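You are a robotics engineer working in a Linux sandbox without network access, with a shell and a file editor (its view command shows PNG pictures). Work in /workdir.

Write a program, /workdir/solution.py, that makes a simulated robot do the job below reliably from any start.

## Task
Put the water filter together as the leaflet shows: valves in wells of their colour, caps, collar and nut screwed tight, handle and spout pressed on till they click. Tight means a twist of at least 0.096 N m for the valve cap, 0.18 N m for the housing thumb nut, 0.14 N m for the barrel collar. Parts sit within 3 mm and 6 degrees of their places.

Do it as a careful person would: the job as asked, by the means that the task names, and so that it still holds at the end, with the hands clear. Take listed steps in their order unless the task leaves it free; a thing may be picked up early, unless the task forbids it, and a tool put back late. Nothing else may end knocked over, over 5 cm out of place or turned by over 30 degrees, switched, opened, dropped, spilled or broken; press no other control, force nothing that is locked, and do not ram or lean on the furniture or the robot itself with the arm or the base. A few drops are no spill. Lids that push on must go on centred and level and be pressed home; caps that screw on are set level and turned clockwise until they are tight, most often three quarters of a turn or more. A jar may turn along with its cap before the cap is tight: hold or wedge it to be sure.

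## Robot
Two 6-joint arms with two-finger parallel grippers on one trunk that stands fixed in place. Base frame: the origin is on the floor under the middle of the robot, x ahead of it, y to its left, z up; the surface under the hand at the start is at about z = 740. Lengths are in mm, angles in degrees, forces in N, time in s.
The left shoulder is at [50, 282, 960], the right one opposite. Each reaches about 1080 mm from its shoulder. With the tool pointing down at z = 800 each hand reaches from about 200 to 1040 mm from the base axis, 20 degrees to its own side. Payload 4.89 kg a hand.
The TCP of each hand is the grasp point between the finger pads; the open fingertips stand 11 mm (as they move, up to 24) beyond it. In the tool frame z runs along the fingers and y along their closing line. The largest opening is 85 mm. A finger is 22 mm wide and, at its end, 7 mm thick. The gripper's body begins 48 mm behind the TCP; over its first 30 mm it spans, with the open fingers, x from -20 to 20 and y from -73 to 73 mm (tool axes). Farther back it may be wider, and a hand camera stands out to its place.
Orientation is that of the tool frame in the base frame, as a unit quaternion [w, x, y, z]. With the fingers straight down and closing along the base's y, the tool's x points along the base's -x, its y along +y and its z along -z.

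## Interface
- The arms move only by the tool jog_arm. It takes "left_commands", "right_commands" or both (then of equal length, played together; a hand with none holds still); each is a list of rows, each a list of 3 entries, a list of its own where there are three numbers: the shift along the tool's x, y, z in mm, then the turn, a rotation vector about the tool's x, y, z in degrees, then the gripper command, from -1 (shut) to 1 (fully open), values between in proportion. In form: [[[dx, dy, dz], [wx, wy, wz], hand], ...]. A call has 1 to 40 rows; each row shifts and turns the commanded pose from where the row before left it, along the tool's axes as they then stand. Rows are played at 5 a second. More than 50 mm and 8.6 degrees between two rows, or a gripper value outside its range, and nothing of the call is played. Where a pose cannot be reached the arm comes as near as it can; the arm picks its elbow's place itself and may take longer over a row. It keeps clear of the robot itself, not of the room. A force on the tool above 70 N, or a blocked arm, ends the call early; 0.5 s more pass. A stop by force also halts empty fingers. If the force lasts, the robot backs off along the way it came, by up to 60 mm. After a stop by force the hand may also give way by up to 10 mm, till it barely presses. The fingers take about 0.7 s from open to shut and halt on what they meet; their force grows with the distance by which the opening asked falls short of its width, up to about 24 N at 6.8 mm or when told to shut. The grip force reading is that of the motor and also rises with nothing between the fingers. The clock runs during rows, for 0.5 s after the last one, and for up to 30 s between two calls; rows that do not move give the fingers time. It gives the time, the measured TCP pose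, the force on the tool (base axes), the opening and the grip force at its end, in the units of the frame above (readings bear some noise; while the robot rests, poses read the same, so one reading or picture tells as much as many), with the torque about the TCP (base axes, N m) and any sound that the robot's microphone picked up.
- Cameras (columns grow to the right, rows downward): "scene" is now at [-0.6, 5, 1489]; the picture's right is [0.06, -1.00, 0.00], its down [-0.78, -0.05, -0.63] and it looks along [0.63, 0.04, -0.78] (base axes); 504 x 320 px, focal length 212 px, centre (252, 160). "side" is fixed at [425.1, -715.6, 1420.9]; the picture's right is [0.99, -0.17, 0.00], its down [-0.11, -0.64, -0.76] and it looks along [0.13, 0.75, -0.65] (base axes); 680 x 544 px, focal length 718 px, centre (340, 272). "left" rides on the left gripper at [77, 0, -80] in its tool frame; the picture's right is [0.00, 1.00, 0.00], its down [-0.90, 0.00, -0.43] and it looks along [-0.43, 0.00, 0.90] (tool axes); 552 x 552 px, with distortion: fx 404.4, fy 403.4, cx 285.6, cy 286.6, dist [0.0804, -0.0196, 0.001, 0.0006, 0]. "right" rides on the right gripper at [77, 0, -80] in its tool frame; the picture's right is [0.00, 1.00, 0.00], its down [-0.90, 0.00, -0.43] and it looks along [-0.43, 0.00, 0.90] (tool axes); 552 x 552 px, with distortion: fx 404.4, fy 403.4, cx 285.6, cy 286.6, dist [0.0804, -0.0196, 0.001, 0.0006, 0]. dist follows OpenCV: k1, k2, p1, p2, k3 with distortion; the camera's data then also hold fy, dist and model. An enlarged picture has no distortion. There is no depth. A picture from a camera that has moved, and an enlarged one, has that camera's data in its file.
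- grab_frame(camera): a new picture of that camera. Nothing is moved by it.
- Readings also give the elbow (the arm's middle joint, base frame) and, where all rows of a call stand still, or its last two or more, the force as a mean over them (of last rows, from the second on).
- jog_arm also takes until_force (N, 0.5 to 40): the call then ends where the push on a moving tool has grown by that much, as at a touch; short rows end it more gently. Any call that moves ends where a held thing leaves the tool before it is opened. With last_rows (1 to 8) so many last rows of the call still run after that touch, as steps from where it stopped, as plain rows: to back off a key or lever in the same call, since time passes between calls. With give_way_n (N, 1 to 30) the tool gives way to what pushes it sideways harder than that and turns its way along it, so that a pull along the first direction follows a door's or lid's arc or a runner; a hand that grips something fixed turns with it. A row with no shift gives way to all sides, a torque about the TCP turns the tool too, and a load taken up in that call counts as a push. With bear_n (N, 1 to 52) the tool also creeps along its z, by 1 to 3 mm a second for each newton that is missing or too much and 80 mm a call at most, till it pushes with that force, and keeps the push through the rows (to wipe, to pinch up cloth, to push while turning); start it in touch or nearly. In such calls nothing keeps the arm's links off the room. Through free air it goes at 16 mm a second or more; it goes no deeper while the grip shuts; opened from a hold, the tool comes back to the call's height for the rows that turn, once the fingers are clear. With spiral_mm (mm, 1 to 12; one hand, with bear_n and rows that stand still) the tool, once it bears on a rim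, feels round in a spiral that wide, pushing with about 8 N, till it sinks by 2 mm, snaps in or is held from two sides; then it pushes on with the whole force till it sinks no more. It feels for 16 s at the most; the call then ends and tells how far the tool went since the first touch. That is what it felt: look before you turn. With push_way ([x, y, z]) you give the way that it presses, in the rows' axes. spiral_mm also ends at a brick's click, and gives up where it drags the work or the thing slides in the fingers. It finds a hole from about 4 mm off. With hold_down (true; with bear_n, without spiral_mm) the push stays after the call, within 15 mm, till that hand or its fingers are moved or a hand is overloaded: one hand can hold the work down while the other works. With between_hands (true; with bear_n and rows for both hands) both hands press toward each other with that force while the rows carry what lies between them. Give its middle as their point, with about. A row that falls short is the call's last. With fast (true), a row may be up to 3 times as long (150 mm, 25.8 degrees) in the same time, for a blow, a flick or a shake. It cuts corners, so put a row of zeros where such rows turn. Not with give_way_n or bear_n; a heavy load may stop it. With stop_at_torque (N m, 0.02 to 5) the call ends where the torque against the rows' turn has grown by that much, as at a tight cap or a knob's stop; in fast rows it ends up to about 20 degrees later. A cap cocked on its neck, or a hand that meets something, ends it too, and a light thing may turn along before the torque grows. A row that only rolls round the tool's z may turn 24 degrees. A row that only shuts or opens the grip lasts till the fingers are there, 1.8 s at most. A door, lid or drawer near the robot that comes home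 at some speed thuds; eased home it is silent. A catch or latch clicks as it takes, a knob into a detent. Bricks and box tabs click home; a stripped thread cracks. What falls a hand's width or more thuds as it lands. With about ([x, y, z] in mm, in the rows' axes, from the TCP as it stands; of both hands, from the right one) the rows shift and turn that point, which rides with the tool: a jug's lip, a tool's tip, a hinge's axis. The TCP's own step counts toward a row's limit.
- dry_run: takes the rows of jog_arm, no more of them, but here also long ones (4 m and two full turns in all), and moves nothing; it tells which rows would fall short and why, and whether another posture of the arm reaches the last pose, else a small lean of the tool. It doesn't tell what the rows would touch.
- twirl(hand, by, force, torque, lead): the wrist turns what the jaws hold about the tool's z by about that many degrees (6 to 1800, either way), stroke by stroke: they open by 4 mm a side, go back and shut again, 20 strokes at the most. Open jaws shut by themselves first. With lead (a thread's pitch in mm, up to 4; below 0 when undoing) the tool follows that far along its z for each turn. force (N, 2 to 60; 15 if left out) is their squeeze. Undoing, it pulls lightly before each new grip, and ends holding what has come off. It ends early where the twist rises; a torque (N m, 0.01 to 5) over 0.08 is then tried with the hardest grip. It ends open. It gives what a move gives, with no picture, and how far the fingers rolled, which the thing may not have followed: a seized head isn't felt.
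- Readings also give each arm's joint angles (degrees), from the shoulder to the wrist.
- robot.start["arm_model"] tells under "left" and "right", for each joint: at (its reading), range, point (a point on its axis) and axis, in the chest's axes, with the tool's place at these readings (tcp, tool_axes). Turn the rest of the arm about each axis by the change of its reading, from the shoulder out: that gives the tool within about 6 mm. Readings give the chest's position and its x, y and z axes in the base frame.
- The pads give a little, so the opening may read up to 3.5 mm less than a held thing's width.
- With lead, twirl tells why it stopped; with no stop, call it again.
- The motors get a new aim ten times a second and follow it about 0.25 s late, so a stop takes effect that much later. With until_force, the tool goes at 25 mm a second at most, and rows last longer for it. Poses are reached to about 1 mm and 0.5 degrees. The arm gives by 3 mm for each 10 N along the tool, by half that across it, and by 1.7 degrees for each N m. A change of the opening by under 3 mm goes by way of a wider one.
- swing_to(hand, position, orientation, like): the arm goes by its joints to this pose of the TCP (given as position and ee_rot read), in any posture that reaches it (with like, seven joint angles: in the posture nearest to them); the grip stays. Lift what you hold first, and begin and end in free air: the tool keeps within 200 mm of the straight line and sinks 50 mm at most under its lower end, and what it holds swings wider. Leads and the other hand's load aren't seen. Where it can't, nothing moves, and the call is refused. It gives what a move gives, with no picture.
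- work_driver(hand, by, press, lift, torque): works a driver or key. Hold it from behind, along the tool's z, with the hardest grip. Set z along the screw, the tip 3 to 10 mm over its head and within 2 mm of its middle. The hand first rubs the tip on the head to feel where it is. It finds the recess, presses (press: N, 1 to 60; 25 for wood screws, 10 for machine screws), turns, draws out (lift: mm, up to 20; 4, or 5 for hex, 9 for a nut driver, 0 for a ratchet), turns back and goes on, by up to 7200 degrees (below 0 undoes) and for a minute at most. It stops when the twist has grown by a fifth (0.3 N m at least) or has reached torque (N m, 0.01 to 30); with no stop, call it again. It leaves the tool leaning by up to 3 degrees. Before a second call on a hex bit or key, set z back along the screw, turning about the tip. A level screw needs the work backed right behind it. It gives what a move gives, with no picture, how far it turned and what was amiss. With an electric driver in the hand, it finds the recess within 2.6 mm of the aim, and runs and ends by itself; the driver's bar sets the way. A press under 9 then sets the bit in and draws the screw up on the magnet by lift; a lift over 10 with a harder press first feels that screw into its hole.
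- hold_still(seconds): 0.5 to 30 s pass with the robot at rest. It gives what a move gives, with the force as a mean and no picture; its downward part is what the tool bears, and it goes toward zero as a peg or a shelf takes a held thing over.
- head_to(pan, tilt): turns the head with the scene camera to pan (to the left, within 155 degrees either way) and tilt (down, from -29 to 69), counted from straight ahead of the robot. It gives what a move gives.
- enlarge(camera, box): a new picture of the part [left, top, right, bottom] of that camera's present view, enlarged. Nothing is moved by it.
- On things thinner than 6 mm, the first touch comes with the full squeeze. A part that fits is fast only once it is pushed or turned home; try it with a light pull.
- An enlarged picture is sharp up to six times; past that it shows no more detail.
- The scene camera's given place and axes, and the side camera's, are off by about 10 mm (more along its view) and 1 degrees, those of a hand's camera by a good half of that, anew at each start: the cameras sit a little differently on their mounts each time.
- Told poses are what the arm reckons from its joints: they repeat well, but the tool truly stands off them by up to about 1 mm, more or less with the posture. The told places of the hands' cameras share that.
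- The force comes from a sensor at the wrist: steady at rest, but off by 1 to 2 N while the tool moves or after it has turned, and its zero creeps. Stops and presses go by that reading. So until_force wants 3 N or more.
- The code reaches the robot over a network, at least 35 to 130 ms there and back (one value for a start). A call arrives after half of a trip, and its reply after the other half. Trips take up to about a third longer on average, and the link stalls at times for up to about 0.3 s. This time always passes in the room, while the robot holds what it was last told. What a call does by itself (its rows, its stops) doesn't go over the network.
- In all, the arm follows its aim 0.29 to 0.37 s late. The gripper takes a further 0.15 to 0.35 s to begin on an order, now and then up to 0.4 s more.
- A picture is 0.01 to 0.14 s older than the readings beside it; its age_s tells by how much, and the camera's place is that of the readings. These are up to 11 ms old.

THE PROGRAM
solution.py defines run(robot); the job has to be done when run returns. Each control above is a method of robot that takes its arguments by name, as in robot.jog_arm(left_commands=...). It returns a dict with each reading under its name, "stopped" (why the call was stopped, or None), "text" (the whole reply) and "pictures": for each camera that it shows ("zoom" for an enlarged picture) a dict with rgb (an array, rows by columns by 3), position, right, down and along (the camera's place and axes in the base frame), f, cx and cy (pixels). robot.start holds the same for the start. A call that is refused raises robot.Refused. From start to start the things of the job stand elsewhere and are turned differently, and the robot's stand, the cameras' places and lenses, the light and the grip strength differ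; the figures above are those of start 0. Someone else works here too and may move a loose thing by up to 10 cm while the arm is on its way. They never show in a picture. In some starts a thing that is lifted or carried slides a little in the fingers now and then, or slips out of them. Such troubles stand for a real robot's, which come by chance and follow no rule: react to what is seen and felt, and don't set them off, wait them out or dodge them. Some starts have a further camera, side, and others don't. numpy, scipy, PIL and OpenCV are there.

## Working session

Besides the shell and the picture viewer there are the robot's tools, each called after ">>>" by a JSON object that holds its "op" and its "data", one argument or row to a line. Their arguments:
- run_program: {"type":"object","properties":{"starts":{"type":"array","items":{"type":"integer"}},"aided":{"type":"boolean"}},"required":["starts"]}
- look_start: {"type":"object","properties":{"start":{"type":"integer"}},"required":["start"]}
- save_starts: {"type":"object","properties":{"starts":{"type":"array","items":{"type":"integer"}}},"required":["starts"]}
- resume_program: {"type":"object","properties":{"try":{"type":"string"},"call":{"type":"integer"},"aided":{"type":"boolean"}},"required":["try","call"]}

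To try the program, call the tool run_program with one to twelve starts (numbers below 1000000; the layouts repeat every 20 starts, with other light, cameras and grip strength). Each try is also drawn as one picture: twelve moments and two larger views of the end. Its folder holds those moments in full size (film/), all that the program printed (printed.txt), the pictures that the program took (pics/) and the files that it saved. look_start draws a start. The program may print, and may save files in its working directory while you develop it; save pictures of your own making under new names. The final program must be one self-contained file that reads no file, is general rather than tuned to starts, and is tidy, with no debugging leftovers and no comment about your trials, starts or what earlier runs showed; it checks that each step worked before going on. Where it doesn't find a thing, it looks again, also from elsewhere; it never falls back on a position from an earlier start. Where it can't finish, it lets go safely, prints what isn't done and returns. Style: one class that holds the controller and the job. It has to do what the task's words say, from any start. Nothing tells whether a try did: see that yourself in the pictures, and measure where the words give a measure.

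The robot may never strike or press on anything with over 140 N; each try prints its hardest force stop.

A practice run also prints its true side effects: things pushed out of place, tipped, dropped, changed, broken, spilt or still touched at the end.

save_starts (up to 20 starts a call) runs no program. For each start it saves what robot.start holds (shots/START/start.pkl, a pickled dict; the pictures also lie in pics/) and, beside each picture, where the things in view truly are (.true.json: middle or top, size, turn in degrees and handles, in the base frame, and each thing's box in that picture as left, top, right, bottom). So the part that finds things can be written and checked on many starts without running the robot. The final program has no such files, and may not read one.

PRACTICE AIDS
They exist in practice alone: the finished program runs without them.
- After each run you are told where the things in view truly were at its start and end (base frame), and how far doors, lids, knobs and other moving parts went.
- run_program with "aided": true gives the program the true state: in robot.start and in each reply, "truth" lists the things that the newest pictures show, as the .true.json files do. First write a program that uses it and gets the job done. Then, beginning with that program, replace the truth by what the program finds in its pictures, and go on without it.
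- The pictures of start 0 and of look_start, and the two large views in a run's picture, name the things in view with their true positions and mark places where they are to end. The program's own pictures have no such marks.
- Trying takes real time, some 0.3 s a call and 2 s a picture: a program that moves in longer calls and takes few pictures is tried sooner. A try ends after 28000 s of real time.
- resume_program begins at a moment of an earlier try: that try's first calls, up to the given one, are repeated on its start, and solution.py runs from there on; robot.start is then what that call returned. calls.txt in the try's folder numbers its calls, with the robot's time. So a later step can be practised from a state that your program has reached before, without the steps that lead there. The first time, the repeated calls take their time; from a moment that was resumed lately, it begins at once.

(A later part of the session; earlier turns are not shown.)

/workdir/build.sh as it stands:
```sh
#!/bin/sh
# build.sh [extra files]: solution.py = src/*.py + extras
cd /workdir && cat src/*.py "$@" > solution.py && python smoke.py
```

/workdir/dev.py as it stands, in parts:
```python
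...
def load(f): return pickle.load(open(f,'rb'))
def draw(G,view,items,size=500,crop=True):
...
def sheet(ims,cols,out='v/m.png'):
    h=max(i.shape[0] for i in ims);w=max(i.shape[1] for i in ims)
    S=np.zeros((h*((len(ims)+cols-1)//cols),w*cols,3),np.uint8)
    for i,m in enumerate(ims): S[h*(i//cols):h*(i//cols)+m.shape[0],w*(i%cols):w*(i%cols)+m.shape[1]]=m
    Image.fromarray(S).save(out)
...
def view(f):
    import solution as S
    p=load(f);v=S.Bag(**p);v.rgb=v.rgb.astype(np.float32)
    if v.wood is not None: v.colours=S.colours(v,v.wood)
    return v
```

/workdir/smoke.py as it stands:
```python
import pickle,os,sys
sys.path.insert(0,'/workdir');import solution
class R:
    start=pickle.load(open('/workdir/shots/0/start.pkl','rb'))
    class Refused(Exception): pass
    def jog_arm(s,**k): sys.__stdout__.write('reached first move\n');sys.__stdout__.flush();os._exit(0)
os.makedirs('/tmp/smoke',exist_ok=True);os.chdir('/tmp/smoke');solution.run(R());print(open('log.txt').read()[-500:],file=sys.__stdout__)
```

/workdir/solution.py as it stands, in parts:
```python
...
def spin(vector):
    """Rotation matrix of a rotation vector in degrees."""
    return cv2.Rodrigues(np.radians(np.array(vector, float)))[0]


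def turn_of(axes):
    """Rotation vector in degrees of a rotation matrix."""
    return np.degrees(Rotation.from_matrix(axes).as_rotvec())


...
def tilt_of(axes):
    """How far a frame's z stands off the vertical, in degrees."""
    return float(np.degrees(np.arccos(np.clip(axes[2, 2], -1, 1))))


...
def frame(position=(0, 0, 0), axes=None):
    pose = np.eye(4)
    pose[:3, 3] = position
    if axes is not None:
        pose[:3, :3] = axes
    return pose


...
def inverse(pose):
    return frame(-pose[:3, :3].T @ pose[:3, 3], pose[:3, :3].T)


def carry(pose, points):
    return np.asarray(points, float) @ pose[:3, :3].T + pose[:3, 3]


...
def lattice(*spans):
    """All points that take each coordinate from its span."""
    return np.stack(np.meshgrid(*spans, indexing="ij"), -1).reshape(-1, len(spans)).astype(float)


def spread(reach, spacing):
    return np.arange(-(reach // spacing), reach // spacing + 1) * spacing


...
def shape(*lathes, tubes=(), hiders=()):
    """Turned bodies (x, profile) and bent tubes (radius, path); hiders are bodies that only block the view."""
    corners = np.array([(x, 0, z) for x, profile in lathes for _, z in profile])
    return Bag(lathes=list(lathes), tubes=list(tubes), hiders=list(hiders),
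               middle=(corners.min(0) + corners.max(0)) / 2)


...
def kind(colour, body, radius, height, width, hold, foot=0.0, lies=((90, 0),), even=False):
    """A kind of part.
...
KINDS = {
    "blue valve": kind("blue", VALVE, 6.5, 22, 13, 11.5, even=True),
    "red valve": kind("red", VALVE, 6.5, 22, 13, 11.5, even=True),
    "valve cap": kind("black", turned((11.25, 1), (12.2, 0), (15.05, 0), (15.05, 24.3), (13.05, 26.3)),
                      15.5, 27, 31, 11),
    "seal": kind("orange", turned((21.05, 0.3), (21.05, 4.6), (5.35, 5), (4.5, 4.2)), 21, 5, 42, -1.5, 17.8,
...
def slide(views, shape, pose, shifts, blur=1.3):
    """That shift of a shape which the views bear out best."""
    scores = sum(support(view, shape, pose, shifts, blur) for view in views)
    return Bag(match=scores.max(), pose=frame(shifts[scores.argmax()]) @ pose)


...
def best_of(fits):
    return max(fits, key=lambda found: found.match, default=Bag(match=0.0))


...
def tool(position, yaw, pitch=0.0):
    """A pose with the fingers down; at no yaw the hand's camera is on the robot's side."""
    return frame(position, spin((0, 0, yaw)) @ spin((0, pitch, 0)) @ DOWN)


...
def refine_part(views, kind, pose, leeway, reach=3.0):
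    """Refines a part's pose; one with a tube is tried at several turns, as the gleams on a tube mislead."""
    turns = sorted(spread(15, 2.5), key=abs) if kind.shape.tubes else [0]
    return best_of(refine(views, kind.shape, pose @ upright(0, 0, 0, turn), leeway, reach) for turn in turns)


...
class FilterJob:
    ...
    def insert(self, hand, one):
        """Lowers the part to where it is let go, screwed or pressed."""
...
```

```bash
cd /workdir && ls runs | tail -40; ls runs/036_start233 | head -100; grep -n -A14 '===== piston' runs/036_start233/log.txt | cut -c1-220
```

```text
020_start215
021_start215
022_start215
023_start215
024_start215
025_start205
025_start215
026_start215
027_start215
028_start209
029_start215
030_start215
031_start220
031_start221
031_start222
031_start223
031_start224
031_start225
031_start226
031_start227
031_start228
031_start229
031_start230
031_start239
032_start215
033_start215
034_start209
035_start215
036_start1240
036_start231
036_start232
036_start233
036_start234
036_start235
036_start236
036_start237
036_start238
036_start340247
036_start5243
036_start77245
000_sweep.pkl
001_sweep.pkl
002_sweep.pkl
003_sweep.pkl
004_sweep.pkl
005_sweep.pkl
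006_sweep.pkl
007_sweep.pkl
008_calibrate.pkl
009_calibrate.pkl
010_calibrate.pkl
011_calibrate.pkl
012_calibrate.pkl
013_calibrate.pkl
014_calibrate.pkl
015_calibrate.pkl
016_calibrate.pkl
017_calibrate.pkl
018_pick.pkl
019_pick.pkl
020_offer.pkl
021_inspect.pkl
022_pick.pkl
023_pick.pkl
024_offer.pkl
025_inspect.pkl
026_pick.pkl
027_pick.pkl
028_offer.pkl
029_inspect.pkl
030_pick.pkl
031_pick.pkl
032_offer.pkl
033_inspect.pkl
034_pick.pkl
035_pick.pkl
036_offer.pkl
037_inspect.pkl
038_pick.pkl
039_pick.pkl
040_offer.pkl
041_inspect.pkl
042_pick.pkl
043_pick.pkl
044_offer.pkl
045_inspect.pkl
046_pick.pkl
047_pick.pkl
048_offer.pkl
049_inspect.pkl
050_pick.pkl
051_pick.pkl
052_offer.pkl
053_inspect.pkl
054_pick.pkl
055_pick.pkl
056_offer.pkl
057_inspect.pkl
058_pick.pkl
059_pick.pkl
060_offer.pkl
061_sweep.pkl
062_sweep.pkl
063_sweep.pkl
064_sweep.pkl
065_sweep.pkl
066_sweep.pkl
067_sweep.pkl
068_sweep.pkl
069_pick.pkl
070_pick.pkl
071_sweep.pkl
072_sweep.pkl
073_sweep.pkl
074_sweep.pkl
075_sweep.pkl
076_sweep.pkl
077_sweep.pkl
078_sweep.pkl
079_surround.pkl
080_surround.pkl
081_surround.pkl
082_surround.pkl
083_surround.pkl
084_surround.pkl
085_surround.pkl
086_surround.pkl
087_pick.pkl
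088_pick.pkl
089_offer.pkl
090_inspect.pkl
091_pick.pkl
092_pick.pkl
093_offer.pkl
094_inspect.pkl
095_pick.pkl
096_pick.pkl
097_offer.pkl
098_inspect.pkl
099_pick.pkl
613:===== piston barrel
614-plan left piston [609.7 155.5 750. ] tilt 0 aim 65 head -0 cost 6.4 open 28 lean 0 w 12
615-#539 871.2 r move<soar<park 12 [ 399.6 -482.4 1090.3]  F [-6.9, -1.2, 0.0] T [0.21, -1.05, -0.02] w 43.7 0.1 j6 -33.4 
616-#540 874.7 l move<travel<pick 14 [609.5 155.3 955.2]  F [-2.4, -0.5, 1.6] T [-0.02, -0.3, 0.02] w 84.7 0.0 j6 2.8 
617-  pic 58 pick
618-#542 876.8 l move<pick<pick 3 [610.  155.2 911.9]  F [-2.0, -0.5, 1.8] T [-0.01, -0.25, 0.02] w 28.5 0.1 j6 3.0 
619-  pic 59 pick
620-  fit pick [ 0.38 -0.38 -0.    0.   -0.    0.01] m 0.66 sh 1.00
621-#544 880.2 l move<pick<pick 13 [609.9 155.3 858.2]  F [0.1, 0.0, -0.1] T [0.0, 0.01, 0.0] w 28.5 0.0 j6 3.3 
622-#545 881.5 l grip<pick<pick 1 [609.9 155.3 858.2]  F [-0.1, -0.2, 0.1] T [0.02, -0.01, -0.01] w 12.2 36.4 j6 3.3 
623-#546 883.1 l move<fetch 5 [610.  156.2 882.9] L[-225.1   83.9    8.7] F [-0.4, 0.2, -0.9] T [-0.03, -0.03, -0.01] w 11.8 36.6 j6 3.2 
624-#547 886.9 l move<travel<offer 15 [-67.32   6.38 231.3 ] L[-7.6  6.7 97.1] F [1.8, 1.1, -2.1] T [-0.04, 0.18, -0.02] w 11.8 36.9 j6 76.1 
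625-  pic 60 offer
626-MISHAP the piston could not be made out in the fingers
627-#549 888.5 l move<back_out<persist 4 [500.8 -48.1 994.3] L[ -7.4   6.2 120.1] F [1.1, 0.5, -2.0] T [-0.03, 0.13, -0.01] w 11.8 36.9 j6 76.1 
```

```bash
cd /workdir && ./build.sh && cat > /tmp/a.py <<'E'
import sys;sys.path.insert(0,'/workdir')
import dev,solution as S,numpy as np
from solution import *
G=vars(S);ims=[]
for f in ('runs/036_start233/059_pick.pkl','runs/036_start233/060_offer.pkl','runs/036_start233/089_offer.pkl','runs/036_start233/070_pick.pkl'):
    v=dev.view(f)
    it=[(KINDS['piston'].shape,inverse(v.pose)@v.tool@v.held['pose'])] if v.held else []
    ims.append(dev.draw(G,v,it,500,False))
dev.sheet(ims,2)
E
python /tmp/a.py; sed -n 627,680p runs/036_start233/log.txt | cut -c1-200
```

```text
reached first move
#549 888.5 l move<back_out<persist 4 [500.8 -48.1 994.3] L[ -7.4   6.2 120.1] F [1.1, 0.5, -2.0] T [-0.03, 0.13, -0.01] w 11.8 36.9 j6 76.1 
--- survey
#550 892.2 l move<soar<sweep 15 [ 699.2  370.1 1090.9] L[-446.1  115.1  219.8] F [0.6, -0.6, -0.4] T [0.08, 0.05, -0.03] w 11.8 37.0 j6 -6.8 
  pic 61 sweep
#552 895.0 l move<soar<sweep 9 [ 699.9   89.9 1088.8] L[-169.2  156.6  217.9] F [0.3, -0.4, -0.6] T [0.04, 0.03, -0.02] w 11.8 37.8 j6 14.9 
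  pic 62 sweep
#554 897.6 l move<soar<sweep 9 [ 450.    90.3 1088.9] L[-130.1 -109.1  224.5] F [0.8, -0.8, 0.1] T [0.1, 0.04, -0.06] w 11.0 36.8 j6 19.2 
  pic 63 sweep
#556 900.4 l move<soar<sweep 10 [ 449.7  369.9 1090.1] L[-405.9 -151.4  226. ] F [0.7, -0.8, -0.2] T [0.09, 0.04, -0.08] w 11.0 36.8 j6 -9.2 
  pic 64 sweep
#558 902.7 l move<soar<park 7 [ 400.   482.9 1090.2] L[-517.2 -172.7  216. ] F [0.3, -0.3, -0.9] T [0.05, 0.04, 0.0] w 11.0 36.8 j6 -33.3 
#559 905.4 r move<soar<sweep 10 [ 700.5 -371.5 1088.9]  F [-7.7, -2.3, -0.8] T [0.38, -1.11, -0.1] w 85.1 0.1 j6 -6.7 
  pic 65 sweep
#561 908.2 r move<soar<sweep 10 [ 699.7  -89.5 1090.4]  F [-7.4, -1.5, -0.5] T [0.28, -1.1, -0.07] w 85.1 0.1 j6 14.9 
  pic 66 sweep
#563 910.7 r move<soar<sweep 9 [ 450.4  -90.6 1089.8]  F [-6.8, -1.3, -0.6] T [0.27, -0.94, -0.09] w 85.1 0.0 j6 18.8 
  pic 67 sweep
#565 913.5 r move<soar<sweep 10 [ 450.  -370.  1090.4]  F [-8.4, -2.6, -0.6] T [0.42, -1.13, -0.19] w 85.1 0.1 j6 -8.9 
  pic 68 sweep
#567 927.5 r move<soar<park 7 [ 400.6 -482.7 1089.7]  F [-7.1, -2.3, 0.1] T [0.36, -1.07, -0.02] w 85.1 0.2 j6 -33.3 
#568 932.4 l move<travel<set_aside 21 [371.3 239.9 873.5] L[-273.6 -163.4   -0.7] F [0.1, -0.1, 1.0] T [0.02, 0.08, 0.01] w 11.0 37.0 j6 8.7 
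#569 933.4 l sink<set_aside<survey 14 [371.6 239.9 873.6] L[-273.6 -162.9   -0.6] F [0.6, 0.2, 0.6] T [-0.09, -0.02, -0.01] w 11.0 36.7 j6 8.7 stopped in row 2 (left hand): the force on the tool chang
#570 934.7 l grip<let_go<set_aside 1 [371.6 239.9 873.6]  F [0.2, 0.3, -0.3] T [-0.04, 0.04, -0.01] w 24.7 0.1 j6 8.7 
#571 936.5 l move<let_go<set_aside 6 [371.9 239.6 964.7]  F [-0.7, 0.0, -0.8] T [-0.01, -0.09, -0.02] w 24.7 0.0 j6 8.7 
stock [('spout', array([295.,  67., 740.]), 0), ('pump handle', array([332.,  -5., 740.]), 0), ('barrel collar', array([439., 144., 740.]), 0), ('piston', array([372., 240., 740.]), 0)] missing [] cpu
plan left piston [372.3 239.7 740. ] tilt 0 aim -180 head 10 cost 6.4 open 28 lean 0 w 12
#572 938.1 l move<travel<pick 3 [372.1 239.8 954.9]  F [-0.1, 0.4, 0.6] T [-0.07, 0.0, -0.01] w 84.7 0.1 j6 -1.8 
  pic 69 pick
#574 939.7 l move<pick<pick 4 [372.3 239.7 901.4]  F [-0.1, -0.2, 0.2] T [0.02, 0.0, -0.01] w 27.7 0.1 j6 -1.7 
  pic 70 pick
  fit pick [-0.17  1.32 -0.    0.    0.    0.  ] m 0.06 sh 1.00
MISHAP the piston is no longer where it was
#576 940.7 l grip<let_go<back_out 1 [372.3 239.7 901.5]  F [0.0, 0.2, 0.3] T [-0.04, 0.02, -0.02] w 27.7 0.1 j6 -1.7 
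#577 942.4 l move<let_go<back_out 5 [372.6 239.7 965. ]  F [-0.1, 0.1, -0.3] T [-0.04, -0.01, -0.01] w 28.1 0.1 j6 -1.8 
--- survey
#578 945.6 l move<soar<sweep 13 [ 655.   415.3 1090.3]  F [-0.2, 0.2, 0.0] T [-0.05, -0.02, -0.01] w 84.7 0.0 j6 -12.1 
  pic 71 sweep
#580 948.2 l move<soar<sweep 9 [ 654.1  134.6 1089.7]  F [0.0, 0.2, -0.1] T [-0.04, 0.01, -0.01] w 84.7 0.0 j6 13.5 
  pic 72 sweep
#582 950.6 l move<soar<sweep 8 [ 405.5  135.6 1090.5]  F [0.8, -0.2, 0.2] T [0.01, 0.09, -0.03] w 84.7 0.1 j6 17.7 
  pic 73 sweep
#584 953.4 l move<soar<sweep 10 [ 405.8  414.6 1090.3]  F [0.3, -0.3, 0.2] T [0.04, 0.03, -0.03] w 84.7 0.1 j6 -17.1 
  pic 74 sweep
#586 955.5 l move<soar<park 5 [ 399.8  483.8 1090.8]  F [0.0, -0.1, -0.2] T [0.0, 0.0, -0.02] w 84.7 0.1 j6 -33.6 
#587 957.9 r move<soar<sweep 8 [ 655.2 -415.1 1090.3]  F [-7.2, -2.4, -0.4] T [0.36, -1.1, -0.05] w 85.1 0.1 j6 -11.9 
  pic 75 sweep
#589 960.5 r move<soar<sweep 9 [ 654.9 -135.1 1089.5]  F [-7.2, -2.4, 0.5] T [0.39, -1.11, -0.06] w 85.1 0.0 j6 13.4 
  pic 76 sweep
#591 962.8 r move<soar<sweep 8 [ 405.2 -135.1 1090.1]  F [-7.2, -2.9, -0.1] T [0.48, -1.05, -0.14] w 85.1 0.0 j6 18.3 
  pic 77 sweep
#593 965.6 r move<soar<sweep 10 [ 405.8 -415.4 1089.1]  F [-6.9, -2.0, -0.4] T [0.34, -0.99, -0.1] w 85.1 0.0 j6 -17.6 
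  pic 78 sweep
#595 976.6 r move<travel<surround 15 [508.1  -7.3 974.6]  F [-13.9, -4.9, 1.0] T [0.79, -2.12, -0.02] w 85.1 0.1 j6 138.5 
  pic 79 surround
```

View /workdir/v/m.png

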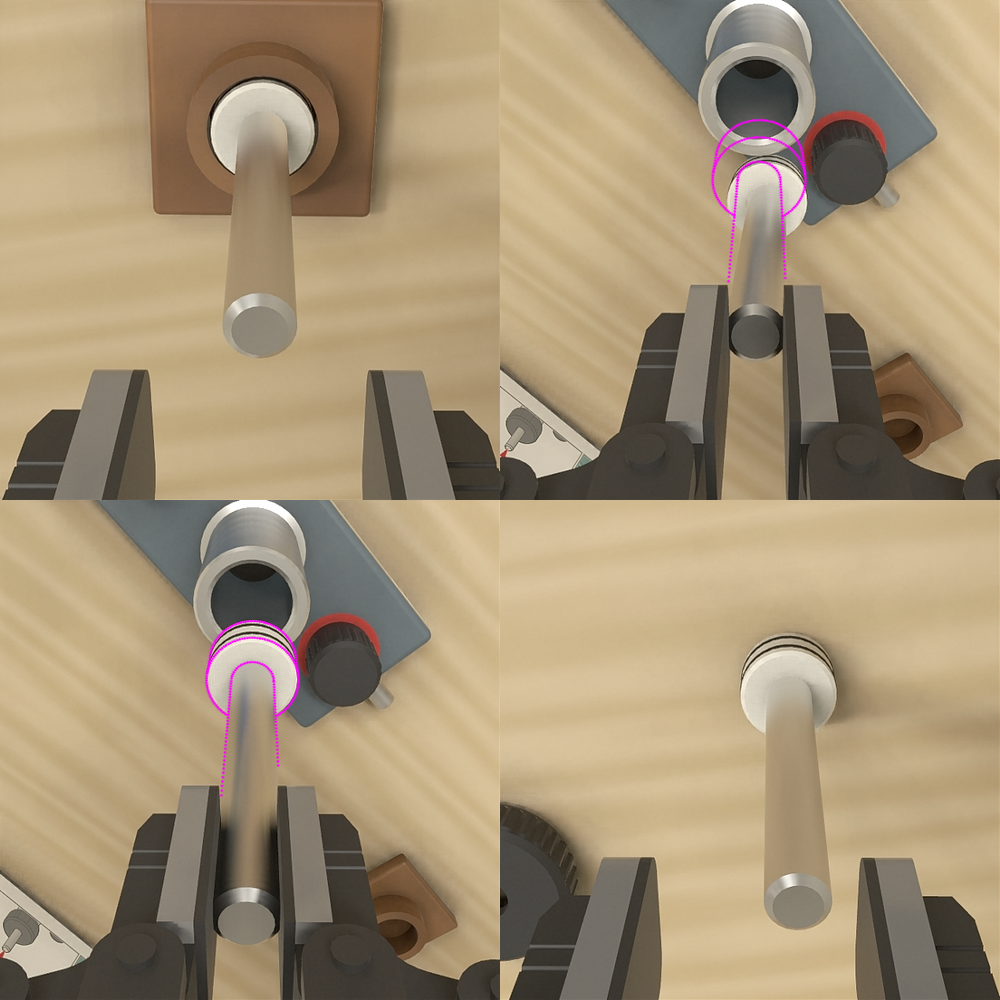

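```bash
cd /workdir && cat > /tmp/b.py <<'E'
import sys,glob,re,pickle;sys.path.insert(0,'/workdir')
import dev,solution as S,numpy as np
from solution import *
from multiprocessing import Pool
def one(f):
    n=int(f.split('/')[-1][:3]);g=f[:f.rfind('/')]+f'/{n-1:03}_pick.pkl'
    try: p=dev.load(g)
    except FileNotFoundError: return
    v=dev.view(f)
    gone=[t for t in p['things'] if not any(np.allclose(t['pose'],u['pose']) for u in v.things)]
    if len(gone)!=1: return
    t=gone[0];kind=KINDS[t['name']];pose=t['pose']
    old=refine_part([view:=v],kind,pose,(3,3,0,0,0,3))
    near=slide([view],kind.shape,pose,lattice(spread(9,1),spread(9,1),[0]),0.8)
    new=refine_part([view],kind,near.pose,(3,3,0,0,0,3),1.5)
    d=lambda q:(carry(q.pose,kind.shape.middle)-carry(pose,kind.shape.middle))[:2]
    return f,t['name'],round(tilt_of(pose)),old.match,d(old),new.match,d(new),pose,old.pose,new.pose
if __name__=='__main__':
    fs=sorted(f for r in('015','019','031','036') for f in glob.glob(f'runs/{r}_*/*_pick.pkl'))
    with Pool(2) as P: R=[r for r in P.map(one,fs,20) if r]
    pickle.dump(R,open('/tmp/pickR.pkl','wb'))
    print(len(R))
    for r in R:
        if np.linalg.norm(r[4]-r[6])>0.5 or r[3]<0.4: print(r[0],r[1],r[2],'old %.2f'%r[3],r[4],'new %.2f'%r[5],r[6])
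    for k in KINDS:
        m=[max(r[3],r[5]) for r in R if r[1]==k];print(k,len(m),np.percentile(m,[0,2,10,50]))
E
OMP_NUM_THREADS=1 OPENBLAS_NUM_THREADS=1 python /tmp/b.py
```

```text
649
runs/015_start203/067_pick.pkl pump handle 0 old 0.00 [0. 0.] new 0.00 [-6. -7.]
runs/015_start205/019_pick.pkl blue valve 0 old 0.00 [0. 0.] new 0.00 [3. 8.]
runs/015_start205/076_pick.pkl piston 0 old 0.67 [ 0.35 -0.3 ] new 0.57 [ 1.08 -0.4 ]
runs/015_start210/019_pick.pkl blue valve 0 old 0.01 [-0.28  0.09] new 0.00 [-4.  3.]
runs/019_start215/043_pick.pkl ceramic element 0 old 0.00 [0. 0.] new 0.00 [-9.2  -9.22]
runs/019_start215/077_pick.pkl barrel collar 0 old 0.39 [ 0.19 -0.36] new 0.39 [ 0.19 -0.36]
runs/019_start217/037_pick.pkl blue valve 90 old 0.72 [-0.19  0.1 ] new 0.52 [-0.73  0.28]
runs/031_start220/043_pick.pkl ceramic element 0 old 0.01 [0.12 0.39] new 0.01 [ 2.73 -4.41]
runs/031_start222/037_pick.pkl blue valve 89 old 0.62 [-1.27 -1.  ] new 0.38 [-1.99 -0.84]
runs/031_start222/109_pick.pkl spout 91 old 0.25 [-1.46  0.27] new 0.35 [-2.92  4.54]
runs/031_start224/043_pick.pkl ceramic element 0 old 0.02 [ 0.2 -0.5] new 0.04 [8.33 3.8 ]
runs/031_start225/051_pick.pkl filter housing 0 old 0.02 [-0.28 -0.21] new 0.06 [ 9.03 -0.85]
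runs/031_start226/051_pick.pkl filter housing 0 old 0.00 [0. 0.] new 0.01 [ 3.62 -9.77]
runs/031_start227/019_pick.pkl blue valve 0 old 0.00 [0. 0.] new 0.00 [0. 7.]
runs/031_start228/067_pick.pkl pump handle 0 old 0.00 [ 0. -0.] new 0.00 [9. 3.]
runs/031_start229/035_pick.pkl seal 0 old 0.32 [-0.04 -0.  ] new 0.71 [-1.48  0.5 ]
runs/031_start230/027_pick.pkl valve cap 0 old 0.00 [-0.  0.] new 0.00 [9. 9.]
runs/031_start239/029_pick.pkl valve cap 0 old 0.00 [0. 0.] new 0.00 [-8. -5.]
runs/036_start233/070_pick.pkl piston 0 old 0.06 [-0.17  1.32] new 0.19 [8.98 3.88]
runs/036_start234/055_pick.pkl housing thumb nut 0 old 0.00 [0. 0.] new 0.00 [-4.  2.]
runs/036_start235/043_pick.pkl ceramic element 0 old 0.00 [0. 0.] new 0.03 [1.35 7.87]
runs/036_start237/023_pick.pkl red valve 0 old 0.29 [ 0.39 -1.03] new 0.73 [ 2.08 -0.73]
runs/036_start237/037_pick.pkl red valve 0 old 0.30 [ 1.55 -1.05] new 0.63 [ 3.01 -0.21]
runs/036_start237/088_pick.pkl piston 0 old 0.67 [ 1.24 -1.51] new 0.58 [ 1.76 -1.63]
runs/036_start238/085_pick.pkl spout 89 old 0.43 [-0.07  0.44] new 0.41 [ 0.78 -2.04]
runs/036_start238/095_pick.pkl spout 0 old 0.18 [ 1.2  -0.34] new 0.63 [6.03 0.14]
runs/036_start340247/059_pick.pkl piston 0 old 0.53 [-0.87 -0.36] new 0.65 [-1.69 -0.36]
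blue valve 51 [0.   0.   0.62 0.76]
red valve 48 [0.63 0.64 0.71 0.8 ]
valve cap 92 [0.   0.43 0.59 0.71]
seal 88 [0.64 0.67 0.71 0.78]
carbon core 44 [0.5  0.56 0.61 0.77]
ceramic element 48 [0.   0.01 0.55 0.75]
filter housing 46 [0.01 0.05 0.5  0.65]
housing thumb nut 46 [0.   0.37 0.46 0.54]
piston 46 [0.19 0.52 0.61 0.66]
barrel collar 44 [0.39 0.4  0.42 0.53]
pump handle 46 [0.   0.   0.53 0.67]
spout 50 [0.35 0.43 0.63 0.71]
```

```bash
cd /workdir && cat > /tmp/c.py <<'E'
import sys,glob,re,pickle;sys.path.insert(0,'/workdir')
import dev,solution as S,numpy as np
from solution import *
from multiprocessing import Pool
def one(f):
    v=dev.view(f)
    if not v.held: return
    held=Bag(**v.held);kind=KINDS[held.name]
    view=Bag(**{**vars(v),"pose":inverse(v.tool)@v.pose,"free":v.free|bool(kind.shape.tubes)})
    shifts = lattice(spread(6, 1), [0], np.arange(-4, 18))
    tried = [slide([view], kind.shape, frame(axes=spin((0, tilt, 0))) @ held.pose, shifts, 0.8) for tilt in spread(12, 3)]
    fits = [refine_part([view], kind, pose, (1.5, 1, 1.5, 0, tilt, 3 * len(kind.shape.tubes)))
            for pose, tilt in ((held.pose, 0), (held.pose, 2), (best_of(tried).pose, 2))]
    old = max(fits, key=lambda each: each.match + 0.15 * (each is fits[0]))
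    shifts = lattice(spread(6, 1), [0], np.arange(-4, np.clip(kind.height-kind.hold,18,28)))
    tried = {tilt:slide([view], kind.shape, frame(axes=spin((0, tilt, 0))) @ held.pose, shifts, 0.8) for tilt in spread(12, 3)}
    fs=[fits[0],fits[1]]+[refine_part([view], kind, pose, (1.5, 1, 1.5, 0, tilt, 3 * len(kind.shape.tubes)))
            for pose, tilt in ((tried[0].pose, 0), (best_of(tried.values()).pose, 2))]
    d=lambda q:np.r_[q.pose[:3,3]-held.pose[:3,3],turn_of(q.pose[:3,:3]@held.pose[:3,:3].T)[1]]
    return f,held.name,(old.match,d(old),old.pose),[(q.match,d(q),q.pose) for q in fs]
if __name__=='__main__':
    fs=sorted(f for r in('015','019','031','036') for w in('offer','lower') for f in glob.glob(f'runs/{r}_*/*_{w}.pkl'))
    with Pool(2) as P: R=[r for r in P.map(one,fs,20) if r]
    pickle.dump(R,open('/tmp/holdR.pkl','wb'))
    print(len(R))
    for f,n,o,fs in R:
        b=max(fs,key=lambda q:q[0])
        if b[0]>fs[0][0]+0.08 or o[0]<0.35 or np.abs(o[1]).max()>2.5: print(f[5:],n,'| old %.2f'%o[0],o[1].round(1),'|',*[' %.2f %s'%(q[0],q[1].round(1)) for q in fs])
E
OMP_NUM_THREADS=1 OPENBLAS_NUM_THREADS=1 python /tmp/c.py
```

```text
622
015_start201/064_offer.pkl barrel collar | old 0.70 [-0.3  0.7  0.4 -0. ] |  0.70 [-0.3  0.7  0.4 -0. ]  0.78 [-1.   0.7  0.9 -0.5]  0.70 [-0.3  0.7  0.4 -0. ]  0.78 [-1.   0.7  0.9 -0.5]
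015_start204/040_offer.pkl carbon core | old 0.74 [-0.9 -0.5  0.7 -0. ] |  0.74 [-0.9 -0.5  0.7 -0. ]  0.88 [-0.4 -0.5 -0.4 -0.7]  0.74 [-0.9 -0.5  0.7 -0. ]  0.88 [-0.4 -0.5 -0.4 -0.7]
015_start205/057_offer.pkl carbon core | old 0.84 [-0.9 -0.6  1.1 -0. ] |  0.84 [-0.9 -0.6  1.1 -0. ]  0.92 [-0.5 -0.5  0.2 -0.6]  0.84 [-0.9 -0.6  1.1 -0. ]  0.92 [-0.5 -0.5  0.2 -0.6]
015_start219/034_offer.pkl valve cap | old 0.68 [-0.5 -0.7  0.4 -0. ] |  0.68 [-0.5 -0.7  0.4 -0. ]  0.77 [-0.5 -0.7  0.3 -0.3]  0.68 [-0.5 -0.7  0.4 -0. ]  0.77 [-0.5 -0.7  0.3 -0.3]
019_start206/040_offer.pkl carbon core | old 0.80 [-0.8 -0.6  0.5 -0. ] |  0.80 [-0.8 -0.6  0.5 -0. ]  0.91 [-0.7 -0.6  0.2 -0.4]  0.80 [-0.8 -0.6  0.5 -0. ]  0.91 [-0.7 -0.6  0.2 -0.4]
019_start207/040_offer.pkl carbon core | old 1.00 [-0.4 -0.4  0.1 -0.5] |  0.82 [-0.7 -0.4  0.8 -0. ]  1.00 [-0.4 -0.4  0.1 -0.5]  0.84 [-0.7 -0.4  1.  -0. ]  0.98 [-0.5 -0.4  0.3 -0.4]
019_start211/040_offer.pkl carbon core | old 0.82 [-0.8  0.3  0.9 -0. ] |  0.82 [-0.8  0.3  0.9 -0. ]  0.95 [-0.4  0.3 -0.3 -0.5]  0.82 [-0.8  0.3  0.9 -0. ]  0.95 [-0.4  0.3 -0.3 -0.5]
019_start212/032_offer.pkl valve cap | old 0.72 [-0.3 -0.2 -1.2 -0. ] |  0.72 [-0.3 -0.2 -1.2 -0. ]  0.87 [-0.4 -0.2 -1.3 -0.4]  0.73 [-0.3 -0.2 -1.2 -0. ]  0.87 [-0.4 -0.2 -1.3 -0.4]
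019_start214/020_offer.pkl blue valve | old 0.56 [ 0.2  0.4  0.4 -0. ] |  0.56 [ 0.2  0.4  0.4 -0. ]  0.68 [ 0.9  0.4 -1.  -0.9]  0.32 [-5.7 -0.2  7.1 -0. ]  0.60 [-2.8  0.4  1.2 -5.5]
019_start214/040_offer.pkl carbon core | old 0.95 [-0.1  0.4 -0.9 -0.7] |  0.75 [-0.8  0.2  1.  -0. ]  0.95 [-0.1  0.4 -0.9 -0.7]  0.75 [-0.8  0.2  1.  -0. ]  0.95 [-0.1  0.4 -0.8 -0.6]
019_start217/080_offer.pkl piston | old 0.69 [-0.9 -0.4 14.2 -0.1] |  0.48 [-0.5 -0.4  3.  -0. ]  0.48 [-0.6 -0.4  3.2 -0.3]  0.69 [-1.  -0.4 14.6 -0. ]  0.69 [-0.9 -0.4 14.2 -0.1]
019_start217/084_offer.pkl barrel collar | old 0.68 [-1.1 -0.4 -3.2 -0.6] |  0.13 [0.5 0.  0.2 0. ]  0.13 [-2.4  0.1  1.8 -3.9]  0.54 [-0.7 -0.4 -3.3 -0. ]  0.68 [-1.1 -0.4 -3.2 -0.6]
019_start218/032_offer.pkl valve cap | old 0.69 [-0.7 -0.8  0.6 -0. ] |  0.69 [-0.7 -0.8  0.6 -0. ]  0.79 [-0.7 -0.7  0.6 -0.3]  0.68 [-0.7 -0.8  0.6 -0. ]  0.79 [-0.7 -0.7  0.6 -0.3]
019_start218/040_offer.pkl carbon core | old 0.77 [-1.   0.4  0.8 -0. ] |  0.77 [-1.   0.4  0.8 -0. ]  0.86 [-0.5  0.4 -0.4 -0.7]  0.78 [-1.   0.4  0.8 -0. ]  0.83 [-0.6  0.4 -0.3 -0.7]
019_start218/044_offer.pkl ceramic element | old 0.67 [-0.6 -0.1  0.6 -0. ] |  0.67 [-0.6 -0.1  0.6 -0. ]  0.78 [-0.6 -0.1  0.4 -0.3]  0.67 [-0.6 -0.1  0.6 -0. ]  0.78 [-0.6 -0.1  0.4 -0.3]
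031_start220/032_offer.pkl valve cap | old 0.87 [-0.3 -0.1 -1.3 -0.4] |  0.68 [-0.3 -0.1 -1.2 -0. ]  0.86 [-0.3 -0.1 -1.3 -0.4]  0.68 [-0.2 -0.1 -1.2 -0. ]  0.87 [-0.3 -0.1 -1.3 -0.4]
031_start220/040_offer.pkl carbon core | old 0.81 [-1.   0.5  1.3 -0. ] |  0.81 [-1.   0.5  1.3 -0. ]  0.89 [-0.7  0.5  0.3 -0.6]  0.82 [-1.1  0.5  1.3 -0. ]  0.89 [-0.7  0.5  0.4 -0.5]
031_start220/062_offer.pkl ceramic element | old 0.51 [-0.5 -0.6  0.8 -0. ] |  0.51 [-0.5 -0.6  0.8 -0. ]  0.65 [-0.4 -0.6  0.4 -0.4]  0.51 [-0.5 -0.6  0.8 -0. ]  0.65 [-0.4 -0.6  0.4 -0.4]
031_start222/076_offer.pkl housing thumb nut | old 0.53 [-0.7 -0.5  0.7  0. ] |  0.53 [-0.7 -0.5  0.7  0. ]  0.63 [ 0.8 -0.4 -0.7  1.2]  0.55 [-0.6 -0.5  0.7  0. ]  0.62 [ 0.8 -0.4 -0.8  1.2]
031_start223/056_offer.pkl housing thumb nut | old 0.67 [-0.4 -0.1  4.6  0. ] |  0.67 [-0.4 -0.1  4.6  0. ]  0.28 [0.8 0.3 2.7 2.7]  0.67 [-0.4 -0.1  4.6  0. ]  0.65 [ 0.1 -0.1  4.1  0.5]
031_start223/072_offer.pkl spout | old 0.48 [-0.8  0.   1.1 -0. ] |  0.48 [-0.8  0.   1.1 -0. ]  0.60 [-0.9  0.1  0.7 -2.7]  0.49 [-0.8  0.   1.2  0. ]  0.59 [-0.9  0.1  0.6 -2.7]
031_start225/040_offer.pkl carbon core | old 0.86 [-0.8  0.1  0.7 -0. ] |  0.86 [-0.8  0.1  0.7 -0. ]  0.99 [-0.5  0.  -0.2 -0.5]  0.86 [-0.8  0.1  0.7 -0. ]  0.99 [-0.5  0.  -0.2 -0.5]
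031_start225/044_offer.pkl ceramic element | old 0.58 [ 0.3 -0.1  0.2 -0. ] |  0.58 [ 0.3 -0.1  0.2 -0. ]  0.72 [-0.2 -0.2  0.3 -0.3]  0.58 [ 0.3 -0.1  0.2 -0. ]  0.72 [-0.2 -0.2  0.4 -0.3]
031_start225/104_offer.pkl spout | old 0.47 [-0.4 -0.5 -0.7 -0. ] |  0.47 [-0.4 -0.5 -0.7 -0. ]  0.59 [-1.4 -0.5 -2.4 -4.2]  0.44 [-0.2 -0.5 -1.  -0. ]  0.60 [-1.5 -0.5 -2.4 -4.4]
031_start226/044_offer.pkl ceramic element | old 0.66 [-0.3  0.1  0.6 -0. ] |  0.66 [-0.3  0.1  0.6 -0. ]  0.80 [-0.8 -0.   0.7 -0.3]  0.66 [-0.3  0.1  0.6 -0. ]  0.80 [-0.8 -0.   0.7 -0.3]
031_start227/046_offer.pkl valve cap | old 0.85 [-0.2 -0.1 -3.2  0.1] |  0.17 [-2.   0.3  4.1  0. ]  0.53 [ 0.1 -0.  -5.3 -7.3]  0.84 [-0.2 -0.1 -3.3  0. ]  0.85 [-0.2 -0.1 -3.2  0.1]
031_start227/058_offer.pkl carbon core | old 0.85 [-1.1 -0.8  0.8 -0. ] |  0.85 [-1.1 -0.8  0.8 -0. ]  0.97 [-0.6 -0.8 -0.5 -0.6]  0.86 [-1.1 -0.8  0.8 -0. ]  0.97 [-0.7 -0.8 -0.5 -0.6]
031_start229/036_offer.pkl seal | old 0.46 [1.  0.9 0.8 0. ] |  0.46 [1.  0.9 0.8 0. ]  0.53 [1.6 0.7 0.  0.3]  0.58 [ 1.6  0.7 -0.  -0. ]  0.59 [ 1.6  0.7 -0.1  0.1]
031_start230/060_offer.pkl carbon core | old 0.81 [-0.9  0.   1.1 -0. ] |  0.81 [-0.9  0.   1.1 -0. ]  0.93 [-0.6  0.   0.2 -0.6]  0.81 [-0.9  0.   1.1 -0. ]  0.93 [-0.6  0.   0.2 -0.6]
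031_start239/052_offer.pkl valve cap | old 0.91 [ 0.1  0.3 -0.4  1.1] |  0.57 [ 0.1  0.3 -0.6  0. ]  0.91 [ 0.1  0.3 -0.4  1.1]  0.57 [ 0.1  0.3 -0.6  0. ]  0.91 [ 0.1  0.3 -0.4  1.1]
031_start239/064_offer.pkl ceramic element | old 0.63 [-0.1 -0.3  2.6 -0. ] |  0.63 [-0.1 -0.3  2.6 -0. ]  0.56 [-0.4 -0.2  3.5  0.9]  0.63 [-0.2 -0.3  2.7 -0. ]  0.65 [-0.1 -0.3  2.4 -0.2]
036_start1240/040_offer.pkl carbon core | old 0.82 [-0.6  0.   0.4 -0. ] |  0.82 [-0.6  0.   0.4 -0. ]  0.92 [-0.4  0.  -0.4 -0.5]  0.81 [-0.7  0.   0.5 -0. ]  0.92 [-0.4  0.  -0.3 -0.5]
036_start233/060_offer.pkl piston | old 0.18 [ 0.1  0.6 -0.8 -0. ] |  0.18 [ 0.1  0.6 -0.8 -0. ]  0.19 [-0.5  0.6 -0.4 -1.2]  0.32 [-6.2  0.5 -1.2 -0. ]  0.36 [18.8  0.  20.6  7.9]
036_start233/089_offer.pkl piston | old 0.77 [-0.8 -0.2  2.7  0. ] |  0.77 [-0.8 -0.2  2.7  0. ]  0.64 [-2.2 -0.1  3.  -6.4]  0.78 [-0.8 -0.2  2.7  0. ]  0.76 [-0.9 -0.2  3.   0.1]
036_start234/040_offer.pkl carbon core | old 0.82 [-0.5 -0.5  0.4 -0. ] |  0.82 [-0.5 -0.5  0.4 -0. ]  0.95 [-0.2 -0.5 -0.4 -0.4]  0.82 [-0.6 -0.5  0.5 -0. ]  0.96 [-0.3 -0.5 -0.4 -0.4]
036_start235/040_offer.pkl carbon core | old 0.80 [-0.7  0.4  1.4 -0. ] |  0.80 [-0.7  0.4  1.4 -0. ]  0.90 [-0.4  0.5  0.5 -0.4]  0.80 [-0.8  0.4  1.4 -0. ]  0.90 [-0.5  0.5  0.6 -0.4]
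036_start236/032_offer.pkl valve cap | old 0.81 [-0.6  0.  -2.7 -0. ] |  0.81 [-0.6  0.  -2.7 -0. ]  0.47 [-0.4  0.1 -3.8 -3.6]  0.81 [-0.6  0.  -2.8 -0. ]  0.80 [-0.5  0.  -3.  -0.2]
036_start237/024_offer.pkl red valve | old 0.56 [ -3.   -0.1  -3.2 -12.6] |  0.14 [ 0.7  0.3 -0.3  0. ]  0.54 [-1.2 -0.1 -2.2 -7.2]  0.75 [-2.7 -0.2  1.   0. ]  0.56 [ -3.   -0.1  -3.2 -12.6]
036_start237/027_lower.pkl red valve | old 0.55 [ 0.9  0.  -0.2  1.4] |  0.35 [ 1.4 -0.3 -1.5  0. ]  0.55 [ 0.9  0.  -0.2  1.4]  0.30 [ 0.1 -0.6  0.4  0. ]  0.38 [ 3.8  0.  -5.5 -4.3]
036_start237/038_offer.pkl red valve | old 0.61 [ -2.5   0.5  -3.6 -12.6] |  0.14 [ 0.4 -0.3 -0.5  0. ]  0.48 [-1.5  0.4 -1.3 -6.8]  0.75 [-2.3  0.4  0.7 -0. ]  0.61 [ -2.5   0.5  -3.6 -12.6]
036_start237/069_offer.pkl carbon core | old 0.89 [-0.4 -0.1  0.6 -0. ] |  0.89 [-0.4 -0.1  0.6 -0. ]  1.00 [-0.2 -0.2 -0.1 -0.4]  0.89 [-0.5 -0.1  0.6 -0. ]  1.00 [-0.3 -0.2 -0.  -0.3]
036_start340247/040_offer.pkl carbon core | old 1.00 [-0.7  0.5 -1.9 -0.8] |  0.67 [-1.3  0.4 -0.2 -0. ]  1.00 [-0.7  0.5 -1.9 -0.8]  0.67 [-1.4  0.4 -0.1 -0. ]  1.00 [-0.7  0.5 -1.9 -0.8]
036_start340247/060_offer.pkl piston | old 0.82 [-0.1 -0.5 18.7  0. ] |  0.41 [ 0.2 -0.5 -0.6 -0. ]  0.41 [ 1.  -0.5  1.1  0.9]  0.83 [-0.1 -0.5 18.6  0. ]  0.82 [-0.2 -0.5 18.9  0.1]
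036_start77245/040_offer.pkl carbon core | old 0.72 [-0.6 -0.2  0.6 -0. ] |  0.72 [-0.6 -0.2  0.6 -0. ]  0.80 [-0.1 -0.2 -0.7 -0.8]  0.72 [-0.6 -0.2  0.6 -0. ]  0.80 [-0.1 -0.2 -0.7 -0.8]
```

```bash
cd /workdir && cat > /tmp/d.py <<'E'
import sys,glob,re,pickle;sys.path.insert(0,'/workdir')
import dev,solution as S,numpy as np
from solution import *
G=vars(S)
v=dev.view('runs/036_start233/060_offer.pkl')
held=Bag(**v.held);kind=KINDS[held.name]
view=Bag(**{**vars(v),"pose":inverse(v.tool)@v.pose})
print(held.pose)
shifts = lattice(spread(9, 1), [0], np.arange(-4, 30))
R=[]
for tilt in spread(24,3):
    s=slide([view], kind.shape, frame(axes=spin((0, tilt, 0))) @ held.pose, shifts, 0.8)
    q=refine_part([view], kind, s.pose, (1.5, 1, 1.5, 0, 2, 0))
    q2=refine_part([view], kind, s.pose, (1.5, 1, 1.5, 2, 2, 0))
    d=lambda q:np.r_[q.pose[:3,3]-held.pose[:3,3],turn_of(q.pose[:3,:3]@held.pose[:3,:3].T)[:2]]
    print(tilt,'%.2f'%s.match,d(s),'%.2f'%q.match,d(q),'%.2f'%q2.match,d(q2));R+=[q,q2]
b=best_of(R)
dev.sheet([dev.draw(G,view,[(kind.shape,inverse(view.pose)@b.pose)],700,False)],1)
E
python /tmp/d.py
```

```text
[[ -0.99   0.17  -0.    -0.21]
 [  0.17   0.99  -0.    -0.16]
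 [  0.    -0.    -1.   108.2 ]
 [  0.     0.     0.     1.  ]]
-24 0.42 [-45.99   0.   -13.44   0.   -24.  ] 0.32 [-46.04  -0.89 -14.36   0.   -26.03] 0.19 [-45.77   0.77 -13.39  -1.25 -24.24]
-21 0.39 [-32.76   0.     6.74   0.   -21.  ] 0.22 [-33.27   0.01   6.45   0.   -21.33] 0.23 [-33.23  -0.35   7.14   0.26 -21.11]
-18 0.40 [-32.43   0.    16.64   0.   -18.  ] 0.29 [-32.62  -0.06  19.63  -0.   -17.16] 0.31 [-31.2    0.56  19.98  -0.34 -16.42]
-15 0.40 [-32.     0.    25.26   0.   -15.  ] 0.27 [-32.2    0.02  24.67  -0.   -15.4 ] 0.32 [-30.38   0.9   23.86  -0.6  -14.87]
-12 0.45 [-16.49   0.    12.59   0.   -12.  ] 0.34 [-17.06   1.51  12.73  -0.   -12.5 ] 0.78 [-20.47   2.63  22.88  -1.4  -10.71]
-9 0.47 [-9.92  0.    1.63  0.   -9.  ] 0.31 [-11.15   0.98   2.72   0.    -9.28] 0.33 [-11.     1.02   2.07  -0.03  -9.44]
-6 0.48 [-9.31  0.    1.39  0.   -6.  ] 0.33 [-11.46   1.02   3.21   0.    -9.57] 0.33 [-11.63   1.23   2.59  -0.34 -10.41]
-3 0.47 [-7.66  0.   -1.16  0.   -3.  ] 0.30 [-8.    0.61  0.41  0.   -3.7 ] 0.32 [-8.04  0.64  0.67 -0.06 -3.49]
0 0.46 [-6.  0. -2.  0.  0.] 0.31 [-7.08  0.57 -0.37 -0.   -1.81] 0.33 [-7.15  0.67  0.07 -0.25 -1.46]
3 0.57 [13.66  0.   14.86 -0.    3.  ] 0.28 [14.72 -0.34 13.31  0.    3.13] 0.39 [13.87 -0.81 16.23  0.33  3.73]
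6 0.59 [20.31  0.   13.43  0.    6.  ] 0.34 [19.6   0.23 17.64 -0.    7.54] 0.32 [20.01  0.54 15.73 -0.38  6.99]
9 0.62 [18.93  0.   22.7  -0.    9.  ] 0.36 [18.85  0.03 20.58  0.    7.93] 0.38 [18.9   0.07 20.36 -0.1   7.94]
12 0.56 [18.5   0.   24.68 -0.   12.  ] 0.33 [19.35  0.01 21.23 -0.    9.85] 0.35 [19.35 -0.07 21.35  0.29  9.88]
15 0.55 [20.01  0.   23.37 -0.   15.  ] 0.24 [20.96  0.03 22.16 -0.   15.27] 0.25 [20.85 -0.06 22.31  0.35 15.08]
18 0.53 [33.45  0.    7.77 -0.   18.  ] 0.28 [32.91 -0.11  8.49 -0.   17.85] 0.29 [32.93 -0.05  8.29 -0.09 17.8 ]
21 0.54 [38.79  0.   18.89 -0.   21.  ] 0.25 [38.88 -0.07 18.18 -0.   20.64] 0.25 [38.85 -0.02 18.29 -0.04 20.67]
24 0.50 [41.03  0.   11.73 -0.   24.  ] 0.19 [41.19 -0.13 11.74 -0.   23.91] 0.19 [41.19  0.03 11.69 -0.18 23.93]
```

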